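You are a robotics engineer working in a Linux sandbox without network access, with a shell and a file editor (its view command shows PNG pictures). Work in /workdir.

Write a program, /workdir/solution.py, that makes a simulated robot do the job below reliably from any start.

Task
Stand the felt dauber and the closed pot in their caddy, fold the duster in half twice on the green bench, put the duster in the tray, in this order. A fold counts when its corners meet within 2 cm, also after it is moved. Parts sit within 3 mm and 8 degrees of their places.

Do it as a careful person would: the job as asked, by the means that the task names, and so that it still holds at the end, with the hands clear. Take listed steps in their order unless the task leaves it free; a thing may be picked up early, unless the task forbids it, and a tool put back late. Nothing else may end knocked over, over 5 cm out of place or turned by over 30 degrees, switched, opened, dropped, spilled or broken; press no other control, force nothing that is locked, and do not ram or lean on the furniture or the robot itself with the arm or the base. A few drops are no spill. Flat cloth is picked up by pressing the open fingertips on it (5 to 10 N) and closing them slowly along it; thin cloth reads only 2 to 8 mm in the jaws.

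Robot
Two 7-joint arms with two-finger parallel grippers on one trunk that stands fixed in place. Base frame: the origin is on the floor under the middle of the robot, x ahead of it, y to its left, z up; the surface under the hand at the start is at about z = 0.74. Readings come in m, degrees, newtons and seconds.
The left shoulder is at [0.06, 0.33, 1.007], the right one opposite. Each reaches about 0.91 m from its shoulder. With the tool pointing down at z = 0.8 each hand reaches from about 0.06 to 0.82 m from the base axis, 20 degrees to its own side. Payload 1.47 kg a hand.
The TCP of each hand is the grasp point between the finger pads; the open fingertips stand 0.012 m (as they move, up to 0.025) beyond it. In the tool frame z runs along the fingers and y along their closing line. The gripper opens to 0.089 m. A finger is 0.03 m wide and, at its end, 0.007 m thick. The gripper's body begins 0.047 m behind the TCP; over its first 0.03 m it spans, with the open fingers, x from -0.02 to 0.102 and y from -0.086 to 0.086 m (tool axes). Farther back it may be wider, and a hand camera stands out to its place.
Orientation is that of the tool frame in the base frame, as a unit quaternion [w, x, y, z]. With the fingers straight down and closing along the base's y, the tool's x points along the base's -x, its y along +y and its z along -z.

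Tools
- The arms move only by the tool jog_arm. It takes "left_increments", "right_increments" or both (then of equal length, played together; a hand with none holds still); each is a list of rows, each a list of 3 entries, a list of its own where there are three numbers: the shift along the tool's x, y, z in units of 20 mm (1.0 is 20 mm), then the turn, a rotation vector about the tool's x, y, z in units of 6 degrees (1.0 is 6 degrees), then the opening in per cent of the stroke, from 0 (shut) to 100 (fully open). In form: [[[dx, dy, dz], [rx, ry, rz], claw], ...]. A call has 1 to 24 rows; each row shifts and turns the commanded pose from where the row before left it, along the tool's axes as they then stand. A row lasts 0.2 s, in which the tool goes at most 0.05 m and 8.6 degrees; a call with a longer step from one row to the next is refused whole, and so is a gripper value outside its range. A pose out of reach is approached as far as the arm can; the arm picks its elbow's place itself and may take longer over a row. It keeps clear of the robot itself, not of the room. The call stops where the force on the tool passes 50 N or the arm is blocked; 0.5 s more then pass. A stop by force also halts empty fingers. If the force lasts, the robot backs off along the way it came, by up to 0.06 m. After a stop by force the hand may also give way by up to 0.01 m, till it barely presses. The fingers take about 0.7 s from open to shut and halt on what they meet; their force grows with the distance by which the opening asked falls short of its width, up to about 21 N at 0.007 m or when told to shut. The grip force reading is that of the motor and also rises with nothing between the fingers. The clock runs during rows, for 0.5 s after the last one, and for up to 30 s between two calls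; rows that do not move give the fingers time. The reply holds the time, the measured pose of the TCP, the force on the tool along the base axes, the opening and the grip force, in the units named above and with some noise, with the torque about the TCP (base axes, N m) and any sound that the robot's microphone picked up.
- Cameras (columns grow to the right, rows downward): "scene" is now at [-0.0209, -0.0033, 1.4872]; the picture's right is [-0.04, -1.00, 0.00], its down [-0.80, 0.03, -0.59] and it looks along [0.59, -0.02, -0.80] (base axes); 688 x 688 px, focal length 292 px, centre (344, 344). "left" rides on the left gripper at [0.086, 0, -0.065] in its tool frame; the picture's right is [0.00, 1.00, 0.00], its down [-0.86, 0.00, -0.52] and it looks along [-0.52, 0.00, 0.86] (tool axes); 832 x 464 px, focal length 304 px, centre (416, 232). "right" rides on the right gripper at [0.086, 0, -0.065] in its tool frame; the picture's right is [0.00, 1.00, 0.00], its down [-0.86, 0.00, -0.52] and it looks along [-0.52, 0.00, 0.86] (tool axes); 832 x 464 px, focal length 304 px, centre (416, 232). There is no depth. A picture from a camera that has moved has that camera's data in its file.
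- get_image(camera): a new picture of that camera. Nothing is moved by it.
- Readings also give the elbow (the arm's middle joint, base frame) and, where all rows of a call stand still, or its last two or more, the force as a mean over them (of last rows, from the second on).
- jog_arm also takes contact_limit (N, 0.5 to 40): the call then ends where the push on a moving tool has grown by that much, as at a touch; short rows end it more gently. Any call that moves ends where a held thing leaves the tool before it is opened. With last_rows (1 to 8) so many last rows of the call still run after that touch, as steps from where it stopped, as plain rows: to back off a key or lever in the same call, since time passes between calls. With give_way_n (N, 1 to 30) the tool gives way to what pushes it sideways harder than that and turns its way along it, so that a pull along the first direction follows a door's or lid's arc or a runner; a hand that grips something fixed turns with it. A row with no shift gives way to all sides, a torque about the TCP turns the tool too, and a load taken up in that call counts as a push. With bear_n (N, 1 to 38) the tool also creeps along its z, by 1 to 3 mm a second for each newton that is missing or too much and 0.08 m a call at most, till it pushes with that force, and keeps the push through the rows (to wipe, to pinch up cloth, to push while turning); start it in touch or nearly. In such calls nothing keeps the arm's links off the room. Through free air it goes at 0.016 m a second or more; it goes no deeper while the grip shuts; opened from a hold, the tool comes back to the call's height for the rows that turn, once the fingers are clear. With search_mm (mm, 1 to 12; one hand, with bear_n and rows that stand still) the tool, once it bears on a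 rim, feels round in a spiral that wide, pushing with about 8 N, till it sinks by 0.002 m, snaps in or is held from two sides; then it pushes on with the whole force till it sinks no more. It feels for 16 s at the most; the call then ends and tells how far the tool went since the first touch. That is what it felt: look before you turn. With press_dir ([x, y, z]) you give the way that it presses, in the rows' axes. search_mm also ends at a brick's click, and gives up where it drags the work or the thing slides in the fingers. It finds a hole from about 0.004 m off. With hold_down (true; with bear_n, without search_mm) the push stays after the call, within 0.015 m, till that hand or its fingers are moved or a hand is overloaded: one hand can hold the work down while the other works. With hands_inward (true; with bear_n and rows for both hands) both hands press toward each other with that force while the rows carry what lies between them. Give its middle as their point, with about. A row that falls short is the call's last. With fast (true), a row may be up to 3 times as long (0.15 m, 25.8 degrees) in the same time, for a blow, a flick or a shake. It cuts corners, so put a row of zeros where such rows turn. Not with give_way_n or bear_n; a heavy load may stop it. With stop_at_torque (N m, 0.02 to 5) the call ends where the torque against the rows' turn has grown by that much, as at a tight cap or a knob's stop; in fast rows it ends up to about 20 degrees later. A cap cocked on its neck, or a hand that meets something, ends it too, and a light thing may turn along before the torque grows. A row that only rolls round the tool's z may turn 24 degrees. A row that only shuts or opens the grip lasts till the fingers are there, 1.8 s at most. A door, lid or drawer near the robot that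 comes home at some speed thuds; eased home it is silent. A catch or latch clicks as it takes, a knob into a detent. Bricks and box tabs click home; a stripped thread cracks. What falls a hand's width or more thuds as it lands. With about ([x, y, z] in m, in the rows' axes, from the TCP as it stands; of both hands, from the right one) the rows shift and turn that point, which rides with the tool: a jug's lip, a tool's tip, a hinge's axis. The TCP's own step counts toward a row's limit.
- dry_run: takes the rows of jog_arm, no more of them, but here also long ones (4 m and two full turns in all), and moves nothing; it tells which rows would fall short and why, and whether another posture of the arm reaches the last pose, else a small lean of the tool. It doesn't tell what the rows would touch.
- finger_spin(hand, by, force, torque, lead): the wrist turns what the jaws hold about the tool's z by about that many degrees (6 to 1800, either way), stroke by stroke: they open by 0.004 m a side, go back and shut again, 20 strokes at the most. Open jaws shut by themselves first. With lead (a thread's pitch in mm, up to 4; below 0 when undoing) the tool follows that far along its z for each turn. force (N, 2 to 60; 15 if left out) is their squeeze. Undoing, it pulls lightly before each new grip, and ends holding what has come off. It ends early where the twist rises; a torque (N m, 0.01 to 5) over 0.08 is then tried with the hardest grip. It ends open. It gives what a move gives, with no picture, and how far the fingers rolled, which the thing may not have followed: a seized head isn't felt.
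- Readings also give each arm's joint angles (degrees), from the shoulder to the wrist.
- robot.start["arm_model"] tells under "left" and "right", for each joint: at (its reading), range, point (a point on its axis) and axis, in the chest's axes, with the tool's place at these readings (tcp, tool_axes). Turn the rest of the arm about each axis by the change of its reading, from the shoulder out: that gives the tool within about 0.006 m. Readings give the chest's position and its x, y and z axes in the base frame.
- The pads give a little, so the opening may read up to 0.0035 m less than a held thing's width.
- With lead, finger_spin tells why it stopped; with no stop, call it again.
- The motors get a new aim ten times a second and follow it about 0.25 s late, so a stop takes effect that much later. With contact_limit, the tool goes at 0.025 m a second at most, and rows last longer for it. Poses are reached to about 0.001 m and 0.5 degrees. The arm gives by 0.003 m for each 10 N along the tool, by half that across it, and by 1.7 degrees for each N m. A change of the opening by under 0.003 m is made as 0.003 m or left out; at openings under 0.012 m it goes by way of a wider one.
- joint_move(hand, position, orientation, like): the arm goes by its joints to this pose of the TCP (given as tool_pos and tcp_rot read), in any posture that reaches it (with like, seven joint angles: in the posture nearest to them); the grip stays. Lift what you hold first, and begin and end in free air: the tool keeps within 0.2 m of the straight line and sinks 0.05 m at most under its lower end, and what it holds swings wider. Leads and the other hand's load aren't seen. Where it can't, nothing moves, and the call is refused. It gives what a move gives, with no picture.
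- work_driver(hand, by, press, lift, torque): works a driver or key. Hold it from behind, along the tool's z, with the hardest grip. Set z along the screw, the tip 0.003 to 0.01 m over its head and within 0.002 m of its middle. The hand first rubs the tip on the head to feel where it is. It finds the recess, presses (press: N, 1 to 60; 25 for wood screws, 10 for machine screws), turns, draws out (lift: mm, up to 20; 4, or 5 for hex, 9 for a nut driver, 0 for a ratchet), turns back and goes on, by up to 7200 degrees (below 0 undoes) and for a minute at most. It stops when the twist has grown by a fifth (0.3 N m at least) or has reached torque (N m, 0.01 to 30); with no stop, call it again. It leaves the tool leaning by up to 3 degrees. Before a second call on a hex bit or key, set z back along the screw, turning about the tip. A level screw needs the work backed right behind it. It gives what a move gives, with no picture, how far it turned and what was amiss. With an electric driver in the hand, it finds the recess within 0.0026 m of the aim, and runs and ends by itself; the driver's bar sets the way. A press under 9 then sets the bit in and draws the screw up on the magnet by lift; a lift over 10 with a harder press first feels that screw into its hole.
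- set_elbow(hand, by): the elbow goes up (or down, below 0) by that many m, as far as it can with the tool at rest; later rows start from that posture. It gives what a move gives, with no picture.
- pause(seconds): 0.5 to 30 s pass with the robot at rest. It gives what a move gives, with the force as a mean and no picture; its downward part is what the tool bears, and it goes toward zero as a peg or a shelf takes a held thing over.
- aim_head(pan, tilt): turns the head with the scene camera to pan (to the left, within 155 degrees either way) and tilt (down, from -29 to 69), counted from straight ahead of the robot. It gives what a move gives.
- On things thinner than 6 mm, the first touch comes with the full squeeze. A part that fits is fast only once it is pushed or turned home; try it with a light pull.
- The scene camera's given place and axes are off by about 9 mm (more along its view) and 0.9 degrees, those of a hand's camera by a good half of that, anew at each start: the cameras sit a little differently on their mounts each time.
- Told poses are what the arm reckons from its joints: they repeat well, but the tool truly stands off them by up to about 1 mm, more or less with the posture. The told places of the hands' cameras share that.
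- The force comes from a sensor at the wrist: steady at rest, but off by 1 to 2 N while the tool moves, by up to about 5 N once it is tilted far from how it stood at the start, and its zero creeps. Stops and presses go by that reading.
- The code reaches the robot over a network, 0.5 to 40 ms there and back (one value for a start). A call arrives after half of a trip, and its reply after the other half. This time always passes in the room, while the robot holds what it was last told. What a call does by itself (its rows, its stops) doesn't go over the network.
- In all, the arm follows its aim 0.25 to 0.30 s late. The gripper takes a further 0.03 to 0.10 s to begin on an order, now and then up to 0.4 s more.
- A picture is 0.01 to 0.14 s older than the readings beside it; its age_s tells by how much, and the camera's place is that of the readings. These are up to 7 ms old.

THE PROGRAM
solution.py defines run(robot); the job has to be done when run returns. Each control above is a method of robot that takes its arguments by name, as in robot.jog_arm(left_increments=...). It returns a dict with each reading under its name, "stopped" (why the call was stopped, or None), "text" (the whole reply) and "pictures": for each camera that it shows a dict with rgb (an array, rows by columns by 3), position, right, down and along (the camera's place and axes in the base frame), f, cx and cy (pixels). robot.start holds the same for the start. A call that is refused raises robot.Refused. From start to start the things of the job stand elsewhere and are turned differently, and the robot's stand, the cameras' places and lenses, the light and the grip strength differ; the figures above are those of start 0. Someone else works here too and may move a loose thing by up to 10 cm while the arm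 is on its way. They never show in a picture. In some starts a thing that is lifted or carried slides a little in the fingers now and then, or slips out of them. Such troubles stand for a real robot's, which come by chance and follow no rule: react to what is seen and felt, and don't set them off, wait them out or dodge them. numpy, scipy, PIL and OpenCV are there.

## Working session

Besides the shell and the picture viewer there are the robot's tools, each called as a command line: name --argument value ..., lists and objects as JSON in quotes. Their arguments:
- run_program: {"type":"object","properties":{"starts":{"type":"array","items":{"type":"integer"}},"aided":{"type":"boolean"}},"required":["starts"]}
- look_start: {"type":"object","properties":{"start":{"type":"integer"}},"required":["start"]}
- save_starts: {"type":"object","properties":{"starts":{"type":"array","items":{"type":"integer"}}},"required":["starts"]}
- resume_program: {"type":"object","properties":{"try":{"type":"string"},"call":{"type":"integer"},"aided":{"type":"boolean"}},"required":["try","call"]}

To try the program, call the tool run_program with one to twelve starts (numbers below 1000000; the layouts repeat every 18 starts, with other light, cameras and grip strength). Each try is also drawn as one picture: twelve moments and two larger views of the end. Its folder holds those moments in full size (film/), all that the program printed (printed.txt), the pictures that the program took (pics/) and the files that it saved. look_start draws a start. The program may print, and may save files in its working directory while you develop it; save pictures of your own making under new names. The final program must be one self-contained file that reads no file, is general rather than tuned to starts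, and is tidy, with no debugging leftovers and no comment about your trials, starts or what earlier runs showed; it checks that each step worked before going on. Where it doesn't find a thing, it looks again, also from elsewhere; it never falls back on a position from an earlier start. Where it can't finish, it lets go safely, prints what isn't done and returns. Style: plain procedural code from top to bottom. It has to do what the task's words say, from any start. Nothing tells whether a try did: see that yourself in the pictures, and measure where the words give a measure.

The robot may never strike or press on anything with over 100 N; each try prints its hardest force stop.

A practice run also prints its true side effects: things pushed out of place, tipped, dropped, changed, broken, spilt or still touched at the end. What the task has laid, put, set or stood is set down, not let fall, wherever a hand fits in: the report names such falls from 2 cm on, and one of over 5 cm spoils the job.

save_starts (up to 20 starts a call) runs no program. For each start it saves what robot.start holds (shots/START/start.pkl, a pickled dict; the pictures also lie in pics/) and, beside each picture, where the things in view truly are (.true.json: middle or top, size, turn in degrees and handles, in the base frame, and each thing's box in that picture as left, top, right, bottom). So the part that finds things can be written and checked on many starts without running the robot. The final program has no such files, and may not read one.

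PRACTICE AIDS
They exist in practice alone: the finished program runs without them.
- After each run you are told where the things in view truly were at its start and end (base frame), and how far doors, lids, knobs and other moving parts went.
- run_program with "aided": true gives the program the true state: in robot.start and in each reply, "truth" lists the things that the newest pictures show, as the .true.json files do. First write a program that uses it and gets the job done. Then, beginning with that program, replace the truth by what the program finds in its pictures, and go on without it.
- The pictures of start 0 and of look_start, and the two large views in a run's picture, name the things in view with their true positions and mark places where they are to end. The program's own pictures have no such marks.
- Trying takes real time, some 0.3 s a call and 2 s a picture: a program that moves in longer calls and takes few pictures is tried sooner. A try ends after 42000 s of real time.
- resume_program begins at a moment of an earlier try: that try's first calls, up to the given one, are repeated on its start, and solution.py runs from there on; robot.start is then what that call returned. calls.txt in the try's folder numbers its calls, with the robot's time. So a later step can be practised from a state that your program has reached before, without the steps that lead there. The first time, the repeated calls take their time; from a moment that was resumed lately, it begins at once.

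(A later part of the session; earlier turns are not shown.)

View /workdir/dev/v.jpg

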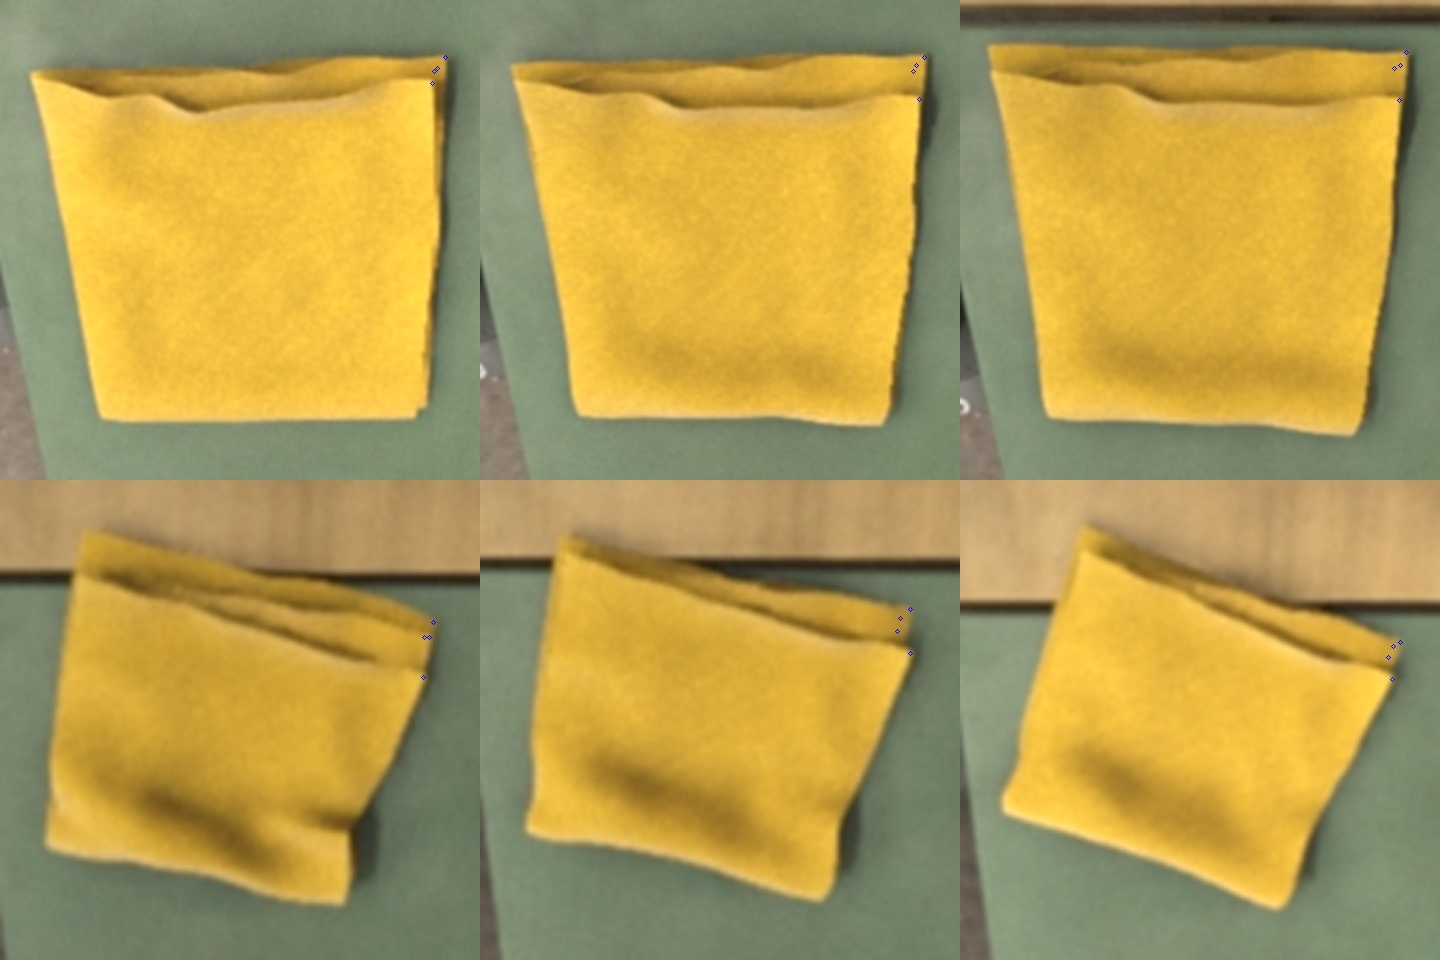

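```bash
cd /workdir; wc -l src/*.py; cat src/a_motion.py src/d_cloth.py
```

```text
  200 src/a_motion.py
  226 src/b_sight.py
  136 src/c_parts.py
  325 src/d_cloth.py
   30 src/e_main.py
   93 src/z_dev.py
 1010 total
"""Stands the dauber and the closed pot in their caddy, folds the duster twice and lays it in the tray.

A pose is [x, y, z, yaw, lean x, lean y, opening]: the TCP in metres, the turn of the hand about the upright
and the lean of its fingertips in degrees, and the opening in per cent.
"""
import cv2
import numpy as np
from scipy.ndimage import gaussian_filter1d, minimum_filter1d
from scipy.optimize import least_squares
from scipy.spatial.transform import Rotation as Rot

BENCH = 0.74     # height of the bench
TIP = 0.025      # from the TCP to the tips of the shut fingers
STROKE = 0.0888  # full opening of the fingers
SIDE = {'left': 1, 'right': -1}
OTHER = {'left': 'right', 'right': 'left'}
S = {}    # the robot, its last reply and what has been measured
AIM = {}  # the commanded pose of each hand
AT = {}   # where each rigid thing was last seen


def heading(degrees):
    return np.array([np.cos(np.radians(degrees)), np.sin(np.radians(degrees))])


def bearing(vector):
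    return np.degrees(np.arctan2(vector[1], vector[0]))


def length(vector):
    return np.linalg.norm(vector, axis=-1)


def unit(vector):
    return vector / max(length(vector), 1e-9)


def nearest(angle, wanted, period=360):
    return wanted + (angle - wanted + period / 2) % period - period / 2


# ---------------------------------------------------------------- moving

def pos(hand):
    return np.array(S['reply'][hand + '_tool_pos'], float)


def width(hand):
    return S['reply'][hand + '_grip_width']


def frame(pose):
    """The tool's axes in a pose."""
    lean = Rot.from_rotvec(np.radians([pose[5], -pose[4], 0]))
    return (lean * Rot.from_euler('z', pose[3], degrees=True)).as_matrix() @ np.diag([-1., 1, -1])


def measured(hand):
    """The pose that the readings tell."""
    w, x, y, z = S['reply'][hand + '_tcp_rot']
    axes = Rot.from_quat([x, y, z, w]).as_matrix()
    lean = np.degrees(np.arccos(np.clip(-axes[2, 2], -1, 1))) * unit(axes[:2, 2])
    upright = Rot.from_rotvec(np.radians([-lean[1], lean[0], 0])).as_matrix() @ axes
    return np.r_[pos(hand), nearest(bearing(-upright[:, 0]), AIM[hand][3]), lean, AIM[hand][6]]


def pose_of(hand, xy=None, z=None, yaw=None, lean=None, grip=None):
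    """The hand's commanded pose with some entries changed."""
    pose = AIM[hand].copy()
    for value, entry in ((xy, slice(0, 2)), (z, 2), (yaw, 3), (lean, slice(4, 6)), (grip, 6)):
        if value is not None:
            pose[entry] = value
    return pose


def shoulder(hand):
    return S['chest'] + S['model'][hand]['point'][0]


def wrist_ray(hand, pose):
    return pose[:3] - 0.247 * frame(pose)[:, 2] - shoulder(hand)


def in_reach(hand, pose):
    return 0.235 < length(wrist_ray(hand, pose)) < 0.705


def leaned(hand, pose):
    """The pose with as much added lean as brings it within reach."""
    pose, away = pose.copy(), unit((pose[:3] - shoulder(hand))[:2])
    while not in_reach(hand, pose) and length(pose[4:6]) < 45:
        pose[4:6] += away * np.sign(length(wrist_ray(hand, pose)) - 0.5)
    return pose


def forward(hand, joints):
    """Elbow, TCP and tool axes at these joint angles."""
    model = S['model'][hand]
    turns = Rot.from_rotvec(np.array(model['axis']) * np.radians(joints - model['at'])[:, None]).as_matrix()
    axes, shift, points = np.eye(3), S['chest'], []
    for turn, point in zip(turns, np.array(model['point'])):
        points.append(axes @ point + shift)
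        shift = shift + axes @ (point - turn @ point)
        axes = axes @ turn
    return points[3], axes @ model['tcp'] + shift, axes @ np.array(model['tool_axes']).T


def posture(hand, pose):
    """Joint angles that reach the pose with the elbow swung outward, or None."""
    side, wanted, ray = SIDE[hand], frame(pose), unit(wrist_ray(hand, pose))
    outward = unit(side * np.cross([0, 0, 1], ray))
    normal = heading(-30) @ [outward, side * np.cross(ray, outward)]

    def miss(joints):
        elbow, tcp, axes = forward(hand, joints)
        return np.r_[tcp - pose[:3], 0.3 * Rot.from_matrix(wanted.T @ axes).as_rotvec(), 0.05 * (elbow - shoulder(hand)) @ normal]

    limits = np.array(S['model'][hand]['range']) + [6, -6]
    limits[1, 0] = 0
    guess = [-side * bearing(ray) - 60, 40, 70, 120, -35, 55, side * (pose[3] - bearing(ray)) - 155]
    solved = least_squares(miss, np.clip(guess, limits[:, 0] + 1, limits[:, 1] - 1), bounds=limits.T, x_scale=50, max_nfev=60)
    return solved.x if length(solved.fun[:6]) < 0.001 else None


def swing(hand, pose):
    """Moves by the joints into a roomy posture. True if that was possible."""
    joints = posture(hand, pose)
    if joints is None:
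        return False
    x, y, z, w = Rot.from_matrix(frame(pose)).as_quat()
    try:
        S['reply'] = S['robot'].joint_move(hand=hand, position=pose[:3].tolist(), orientation=[w, x, y, z], like=joints.tolist())
    except S['robot'].Refused:
        return False
    AIM[hand] = np.r_[pose[:6], AIM[hand][6]]
    if S['reply']['stopped']:
        AIM[hand] = measured(hand)
    return not S['reply']['stopped']


def play(paths, **options):
    """Runs equally long lists of poses, one row each. True if they were run to the end."""
    for first in range(0, len(next(iter(paths.values()))), 24):
        rows = {hand + '_increments': [] for hand in paths}
        for hand, poses in paths.items():
            for pose in poses[first:first + 24]:
                back = frame(AIM[hand]).T
                shift = back @ (pose[:3] - AIM[hand][:3]) / 0.02
                turn = np.degrees(Rot.from_matrix(back @ frame(pose)).as_rotvec()) / 6
                rows[hand + '_increments'].append([shift.tolist(), turn.tolist(), float(np.clip(pose[6], 0, 100))])
                AIM[hand] = pose
        S['reply'] = S['robot'].jog_arm(**rows, **options)
        cut = S['reply']['stopped'] or 'out of reach' in S['reply']['text']
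        for hand in paths:
            if cut or 'bear_n' in options or length(pos(hand) - AIM[hand][:3]) > 0.015:
                AIM[hand] = measured(hand)
        if cut:
            return False
    return True


def travel(ways, step=0.035, rest=0, **options):
    """Takes one hand, or both in step, through their lists of poses."""
    paths = {hand: [AIM[hand]] for hand in ways}
    for goals in zip(*ways.values()):
        changes = [goal - paths[hand][-1] for hand, goal in zip(ways, goals)]
        count = max(max(length(d[:3]) / step, (abs(d[3]) + length(d[4:6])) / 8, 1) for d in changes)
        for hand, goal in zip(ways, goals):
            paths[hand] += list(np.linspace(paths[hand][-1], goal, int(np.ceil(count - 1e-6)) + 1)[1:])
    return play({hand: path[1:] + [path[-1]] * rest for hand, path in paths.items()}, **options)


def move(hand, xy=None, z=None, yaw=None, lean=None, grip=None, **options):
    return travel({hand: [pose_of(hand, xy, z, yaw, lean, grip)]}, **options)


def rise(hand, z):
    """Lifts a hand that is lower than z. A stop that letting go has caused is passed over."""
    for _ in range(2):
        if AIM[hand][2] < z - 0.005:
            travel({hand: [leaned(hand, pose_of(hand, z=z))]})


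def hover(hand, xy, z, yaw, grip=None, lean=(0, 0)):
    """Takes an empty hand over everything on the bench to a pose. True if it got there."""
    goal = leaned(hand, pose_of(hand, xy, z, yaw, lean, grip))
    far = length(goal[:2] - AIM[hand][:2]) > 0.2 or abs(yaw - AIM[hand][3]) > 40
    level = max(z, 0.98 if far else 0.85)
    rise(hand, level)
    above = leaned(hand, pose_of(hand, xy, level, yaw, lean, grip))
    if far:
        swing(hand, above)
    return travel({hand: [above, goal]}) or travel({hand: [above, goal]})


def park(hand):
    """Takes a hand out of the other one's way."""
    spot = np.array([0.42, SIDE[hand] * 0.56])
    if length(AIM[hand][:2] - spot) > 0.02:
        hover(hand, spot, 1.06, 270 if hand == 'left' else -150, 100)


# ---------------------------------------------------------------- seeing the duster

EDGE = 0.31   # the duster's side
BLUR = 0.004  # by how much cloth looks wider than it is


def left_of(vector):
    return np.array([-vector[1], vector[0]])


def area(outline):
    return np.sum(outline[:, 0] * np.roll(outline[:, 1], -1) - outline[:, 1] * np.roll(outline[:, 0], -1)) / 2


def mark_out():
    """Finds the middle of the free patch of bench between its left edge and the rigid things."""
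    near, left = S['corner']
    right = others()[:, 1].max() + 0.005
    S['patch'] = np.array([max(near + 0.025, 0.32) + EDGE / 2, min((left + right) / 2, right + 0.19, left - 0.165)])


def trace_duster(view, centre, z):
    """The duster's outline at height z, as points 1 mm apart that run anticlockwise, or None."""
    colour, grid = chart(view, view['colour'], centre, 0.35, z, 0.001)
    (near, left), x, y = S['corner'], grid[..., 0], grid[..., 1]
    green = (x > near + 0.01) & (y < left - 0.01) & (y > others()[:, 1].max() + 0.01)
    yellow = np.where(green, colour[..., 0] - colour[..., 1] > 0.42, colour[..., 1] < -0.33) & (y < left + 0.06)
    yellow = cv2.morphologyEx(yellow.astype(np.uint8), cv2.MORPH_OPEN, np.ones((3, 3), np.uint8))
    contours = [c for c in cv2.findContours(yellow, cv2.RETR_EXTERNAL, cv2.CHAIN_APPROX_NONE)[0] if cv2.contourArea(c) > 5000]
    if not contours:
        return None
    columns, rows = max(contours, key=cv2.contourArea)[:, 0].T
    points = gaussian_filter1d(grid[rows, columns, :2], 1.5, axis=0, mode='wrap')
    run = np.r_[0, np.cumsum(length(np.diff(points, axis=0)))]
    points = np.stack([np.interp(np.arange(0, run[-1], 0.001), run, axis) for axis in points.T], 1)
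    return points if area(points) > 0 else points[::-1]


def see_duster(centre, z=1.12):
    """Looks for the duster, first round centre, till all of it is in view. Its outline, or None."""
    spots = [S['patch'], AT['tray'][:2], AT['caddy'][:2]]
    for _ in range(5):
        hand = 'left' if centre[1] > S['patch'][1] - 0.15 else 'right'
        park(OTHER[hand])
        hover(hand, centre + [0, 0.4 * (z - 0.895)], z, 180 * SIDE[hand] + 90, 100)
        view = look(hand)
        outline = trace_duster(view, centre, BENCH + 0.002)
        if outline is None:
            centre, spots, z = spots[0], spots[1:] + spots[:1], 1.12
            continue
        rows = project(view, np.c_[outline, np.full(len(outline), BENCH)])[:, 1]
        if 3 < rows.min() and rows.max() < 320:
            break
        centre, z = (outline.min(0) + outline.max(0)) / 2 + [0, 0.03 if rows.min() <= 3 else -0.03], 1.12
    return outline


def vertices(outline):
    """The outline's sharp points: their numbers, the angles there and the directions that halve them."""
    ahead, behind = (bearing((np.roll(outline, k, 0) - outline).T) for k in (-25, 25))
    angle = (behind - ahead) % 360
    sharp = np.flatnonzero((angle == minimum_filter1d(angle, 41, mode='wrap')) & (angle < 150))
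    return [(i, angle[i], heading(ahead[i] + angle[i] / 2)) for i in sharp]


def cramped(spot):
    return length(others()[:, :2] - spot).min() < 0.035


def by_hand(a, b):
    """Two spots in the order left hand, right hand."""
    return (a, b) if heading(60) @ (a - b) > 0 else (b, a)


def strain(hand, spot):
    """By how many degrees the hand has to lean to reach a spot on the bench."""
    return length(leaned(hand, pose_of(hand, spot, BENCH + TIP, 0, (0, 0)))[4:6])


def best_edge(outline):
    """The two vertices, in anticlockwise order, that look most like the ends of one of the duster's edges, or None."""
    choices = [(6, None)]
    points = [v for v in vertices(outline) if not cramped(outline[v[0]] + 0.03 * v[2])]
    for a in points:
        for b in points:
            ends, chord = outline[[a[0], b[0]]], outline[b[0]] - outline[a[0]]
            if 0.2 < length(chord) < EDGE + 0.05:
                between = np.roll(outline, -a[0], 0)[:(b[0] - a[0]) % len(outline)]
                bulge = abs((between - ends[0]) @ left_of(unit(chord))).max()
                flaw = abs(length(chord) - EDGE) / 0.03 + (abs(a[1] - 92) + abs(b[1] - 92)) / 30 + bulge / 0.02
                flaw += sum(map(strain, SIDE, by_hand(*ends))) / 8 + 0.7 * left_of(unit(chord)) @ S['trailing']
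                flaw += 1.5 * sum(length(ends - tried).max() < 0.04 for tried in S['in vain'])
                choices.append((flaw, (a, b)))
    return min(choices, key=lambda choice: choice[0])[1]


def sides_of(outline):
    """The middles of the four sides of a duster that lies as a rectangle, anticlockwise, and how far its outline strays from them."""
    box = cv2.boxPoints(cv2.minAreaRect((outline * 1000).astype(np.float32))).astype(float) / 1000
    box = box if area(box) > 0 else box[::-1]
    middles, stray = [], 0
    for a, b in zip(box, np.roll(box, -1, 0)):
        along, inward = (outline - (a + b) / 2) @ unit(b - a), (outline - a) @ left_of(unit(b - a))
        side = (abs(along) < length(b - a) / 2 - 0.02) & (inward < np.ptp(inward) / 2)
        middles.append((a + b) / 2 + np.median(inward[side]) * left_of(unit(b - a)))
        stray = max(stray, np.ptp(inward[side]))
    return np.array(middles), stray


def lies_as(outline, long, short, slack):
    """True if the outline is a rectangle of about these measures."""
    middles, stray = sides_of(outline)
    measures = np.sort(length(middles[:2] - middles[2:])) - BLUR
    return stray < 2 * slack and (abs(measures - [short, long]) < slack).all()


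# ---------------------------------------------------------------- handling the duster

def has_cloth(hand):
    return 0.0008 <= width(hand) < 0.03


def touch(hands, opening):
    travel({hand: [pose_of(hand, z=BENCH + 0.055, grip=opening)] for hand in hands})
    for hand in hands:
        move(hand, z=BENCH + 0.008, step=0.005, contact_limit=3)


def pinch(hands, opening):
    """Presses the open fingertips on the cloth and closes them along it. True if each hand has it."""
    touch(hands, opening)
    play({hand: [pose_of(hand, grip=opening * share) for share in np.r_[1, 1, np.linspace(1, 0, 7), 0, 0]] for hand in hands}, bear_n=7)
    return all(map(has_cloth, hands))


def pinch_edge(hand, edge, inward, depth, thickness, shut=0):
    """Pins all layers with one finger and pushes their edge up to it with the other. True if the hand has them."""
    span = depth + 0.006
    yaw = nearest(bearing(inward) + 90, 180 * SIDE[hand], 180)
    park(OTHER[hand])
    hover(hand, edge + inward * (depth - span / 2), 0.85, yaw, span / STROKE * 100, np.degrees(thickness / span) * inward)
    touch([hand], span / STROKE * 100)
    play({hand: [AIM[hand]] * 4}, bear_n=9)
    pinned = AIM[hand][:2] + inward * span / 2
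    play({hand: [pose_of(hand, pinned - inward * gap / 2, lean=np.degrees(thickness / max(gap, 0.02)) * inward, grip=gap / STROKE * 100)
                 for gap in np.r_[np.linspace(span, shut, 9)[1:], shut, shut]]}, bear_n=9)
    return has_cloth(hand)


def release(hands, opening=30):
    """Opens the fingers where they are and lifts them clear."""
    travel({hand: [pose_of(hand, grip=opening)] for hand in hands}, rest=1)
    for hand in hands:
        rise(hand, 0.86)


def drape(hand, end, way):
    """Lowers cloth that hangs from one hand along a slope, so that it trails behind the hand, and lets go."""
    steps = ((-0.2, AIM[hand][2]), (-0.12, min(AIM[hand][2], 0.92)), (0, BENCH + 0.035))
    for _ in range(2):
        if travel({hand: [leaned(hand, pose_of(hand, end + s * way, z, lean=(0, 0))) for s, z in steps]}, 0.025) or not has_cloth(hand):
            break
    release([hand])
    S['trailing'] = np.zeros(2)


def abandon():
    """After a grip is lost: lays down on the patch what a hand still holds."""
    keeper = next((hand for hand in SIDE if has_cloth(hand) and AIM[hand][2] > 0.8), None)
    release([hand for hand in SIDE if hand != keeper])
    if keeper:
        park(OTHER[keeper])
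        drape(keeper, S['patch'] - [0.11, 0], heading(180))


def pair_turn():
    return nearest(bearing(AIM['left'] - AIM['right']), 60)


def take_pair(a, b, opening, twist=0):
    """Pinches the cloth at two spots, one with each hand. True if both have it."""
    a, b = by_hand(a, b)
    turn = nearest(bearing(a - b), 60)
    there = (hover('left', a, 0.85, turn + 180 + twist, opening) and hover('right', b - [0, 0.15], 0.85, turn - 180 + twist, opening)
             and hover('right', b, 0.85, AIM['right'][3]))
    return there and pinch(SIDE, opening)


def carry_pair(steps, span=None, step=0.025):
    """Moves both hands as one through steps of (middle, z, turn, opening). True if they got through."""
    span, now = span or length((AIM['left'] - AIM['right'])[:2]), pair_turn()
    return travel({hand: [leaned(hand, pose_of(hand, middle + side * span / 2 * heading(turn), z, AIM[hand][3] + turn - now, (0, 0), grip))
                          for middle, z, turn, grip in steps] for hand, side in SIDE.items()}, step)


def lift_pair(first, spot, z):
    """Lifts the cloth to the first height, then on to z over a spot, with the hands side by side."""
    middle, turn = (AIM['left'] + AIM['right'])[:2] / 2, pair_turn()
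    steps = [(middle + t * (spot - middle), first + (z - first) * min(1.5 * t, 1), turn + t * (90 - turn), 0) for t in np.linspace(0, 1, 7)]
    return carry_pair(steps + steps[-1:] * 3) and all(map(has_cloth, SIDE))


def stretch():
    """Draws the hands apart till the cloth between them is taut. The span to go on with, or None if a hand has lost it."""
    travel({hand: [pose_of(hand, (AIM[hand][0], S['patch'][1] + side * 0.2))] for hand, side in SIDE.items()}, 0.005, contact_limit=2.5)
    return length((pos('left') - pos('right'))[:2]) - 0.005 if all(map(has_cloth, SIDE)) else None


def spread(outline, a, b):
    """Takes the duster by two vertices, stretches it in the air and draws it down flat on the patch."""
    inward = left_of(unit(outline[b[0]] - outline[a[0]]))
    spots = [outline[i] + 0.029 * halving - 0.004 * inward + 0.006 * unit(outline[j] - outline[i]) for (i, _, halving), j in ((a, b[0]), (b, a[0]))]
    if not take_pair(*spots, 55, -90):
        return release(SIDE)
    way = heading(0 if inward[0] < -0.5 else 180)
    end = S['patch'] + 0.135 * way
    span = lift_pair(0.82, end - 0.3 * way, 1.07) and stretch()
    slope = ((-0.31, 1.05), (-0.28, 1.0), (-0.03, 0.785), (0, 0.769))
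    if not (span and carry_pair([(end + s * way, z, 90, 0) for s, z in slope], span)):
        return abandon()
    shares = np.r_[0, 0, np.linspace(0, 1, 6), 1]
    out = {hand: heading(nearest(AIM[hand][3] + 90, bearing(way + [0, side]), 180)) for hand, side in SIDE.items()}
    play({hand: [pose_of(hand, AIM[hand][:2] + 0.024 * share * out[hand], grip=55 * share) for share in shares] for hand in SIDE})
    release(SIDE, 55)
    S['trailing'] = -way


def shake_out(outline):
    """Lifts the duster by one vertex, so that it falls open, and lays it on the patch."""
    spots = [outline[i] + 0.025 * halving for i, _, halving in sorted(vertices(outline), key=lambda v: v[1])]
    spot = next((spot for spot in spots if not cramped(spot)), outline.mean(0))
    hand = min(SIDE, key=lambda hand: length(spot - shoulder(hand)[:2]))
    park(OTHER[hand])
    if not (hover(hand, spot, 0.85, 180 * SIDE[hand], 50) and pinch([hand], 50)):
        return release([hand])
    rise(hand, 1.15)
    drape(hand, S['patch'] - [0.11, 0], heading(180))


def fold_sheet(outline):
    """Lifts the flat duster along its middle line, so that the halves hang together, and lays it down as a strip."""
    middles = sides_of(outline)[0]
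    a, b = middles[np.argmax(abs(middles[:2, 0] - middles[2:, 0]))::2]
    if not take_pair(a + 0.018 * unit(b - a), b + 0.018 * unit(a - b), 50):
        return release(SIDE)
    way = heading(180)
    end = S['patch'] + 0.14 * way
    span = lift_pair(0.925, end - 0.22 * way, 0.925) and stretch()
    slope = ((-0.21, 0.905), (-0.17, 0.885), (-0.12, 0.85), (-0.06, 0.8), (-0.02, 0.775), (0, 0.772))
    if not (span and carry_pair([(end + s * way, z, 90, 0) for s, z in slope], span, 0.02)):
        return abandon()
    for _ in range(2):
        if carry_pair([(end + s * way, z, 90, 20) for s, z in ((0, 0.772), (0, 0.776), (0.04, 0.782), (0.04, 0.86))], step=0.02):
            break
    S['trailing'] = -way


def fold_strip(outline):
    """Takes both layers at the strip's right end and carries them over in an arc to its left end."""
    middles = sides_of(outline)[0]
    first = np.argmax(length(middles[:2] - middles[2:]))
    start, goal = sorted(middles[first::2], key=lambda middle: middle[1])
    way, depth = unit(goal - start), 0.042
    if not pinch_edge('left', start, way, depth, 0.0015, S.get('shut', 0)):
        return release(['left'])
    radius = (length(goal - start) - S.get('short', 0)) / 2 - depth

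    def tips_at(s, height, lean, grip=AIM['left'][6]):
        tcp = TIP * heading(90 - lean) + [s, height]
        return pose_of('left', start + tcp[0] * way, BENCH + 0.002 + tcp[1], lean=-lean * way, grip=grip)

    arc = [tips_at(*radius * heading(180 - a) + [depth + radius, 0], np.interp(a, [60, 150], [0, 30])) for a in np.r_[15:151:15, 162, 172]]
    if travel({'left': arc}, 0.02):
        s = depth + 2 * radius
        mark('landed')
        travel({'left': [tips_at(s, 0.016, 30, 25)] * 3}, 0.02)
        mark('opened')
        travel({'left': [tips_at(s + 0.025, 0.055, 30, 25), tips_at(s + 0.025, 0.08, 0, 25)]}, 0.02)
    release(['left'])
    S['open side'] = way


def fold_duster():
    """Spreads the duster and folds it twice, starting over where a step has gone wrong. Its outline when folded, or None."""
    folds, S['trailing'], S['in vain'], last = 0, np.zeros(2), [], None
    for _ in range(11):
        outline = see_duster(S['patch'] + [-0.06, 0.08], 0.97) if folds == 2 else see_duster(S['patch'])
        if outline is None:
            return None
        if last and area(outline) < min(last[1] + 0.1 * EDGE ** 2, 0.75 * EDGE ** 2) or last and abs(area(outline) - last[1]) < 0.0005:
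            S['in vain'].append(last[0])
        last = None
        if folds == 2 and lies_as(outline, EDGE / 2, EDGE / 2, 0.016):
            return outline
        if folds and lies_as(outline, EDGE, EDGE / 2, 0.008):
            fold_strip(outline)
            folds = 2
        elif lies_as(outline, EDGE, EDGE, 0.013) and area(outline) > 0.98 * EDGE ** 2:
            fold_sheet(outline)
            folds = 1
        elif edge := best_edge(outline):
            spread(outline, *edge)
            folds, last = 0, (outline[[edge[0][0], edge[1][0]]], area(outline))
        else:
            shake_out(outline)
            folds = 0
    return None


def lay_in_tray(outline):
    """Takes the folded duster by its last crease and draws it over the rim into the tray."""
    middles = sides_of(outline)[0]
    crease = np.argmin(middles @ S['open side'])
    inward = unit(middles[crease - 2] - middles[crease])
    if not pinch_edge('right', middles[crease], inward, 0.05, 0.003):
        return release(['right'])
    way = heading(nearest(AT['tray'][3], -90, 90))
    yaw = AIM['right'][3] + nearest(bearing(way) - bearing(-inward), 0)
    steps = [pose_of('right', AIM['right'][:2] + s * inward, z, lean=(0, 0)) for s, z in ((0.01, 0.8), (0.04, 0.95))]
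    slope = ((-0.13, 0.95), (-0.13, 0.95), (-0.1, 0.92), (-0.04, 0.86), (0.02, 0.81), (0.05, 0.79), (0.06, 0.778))
    steps += [pose_of('right', AT['tray'][:2] + s * way, z, yaw, (0, 0)) for s, z in slope]
    travel({'right': [leaned('right', pose) for pose in steps]}, 0.018)
    release(['right'], 25)
```

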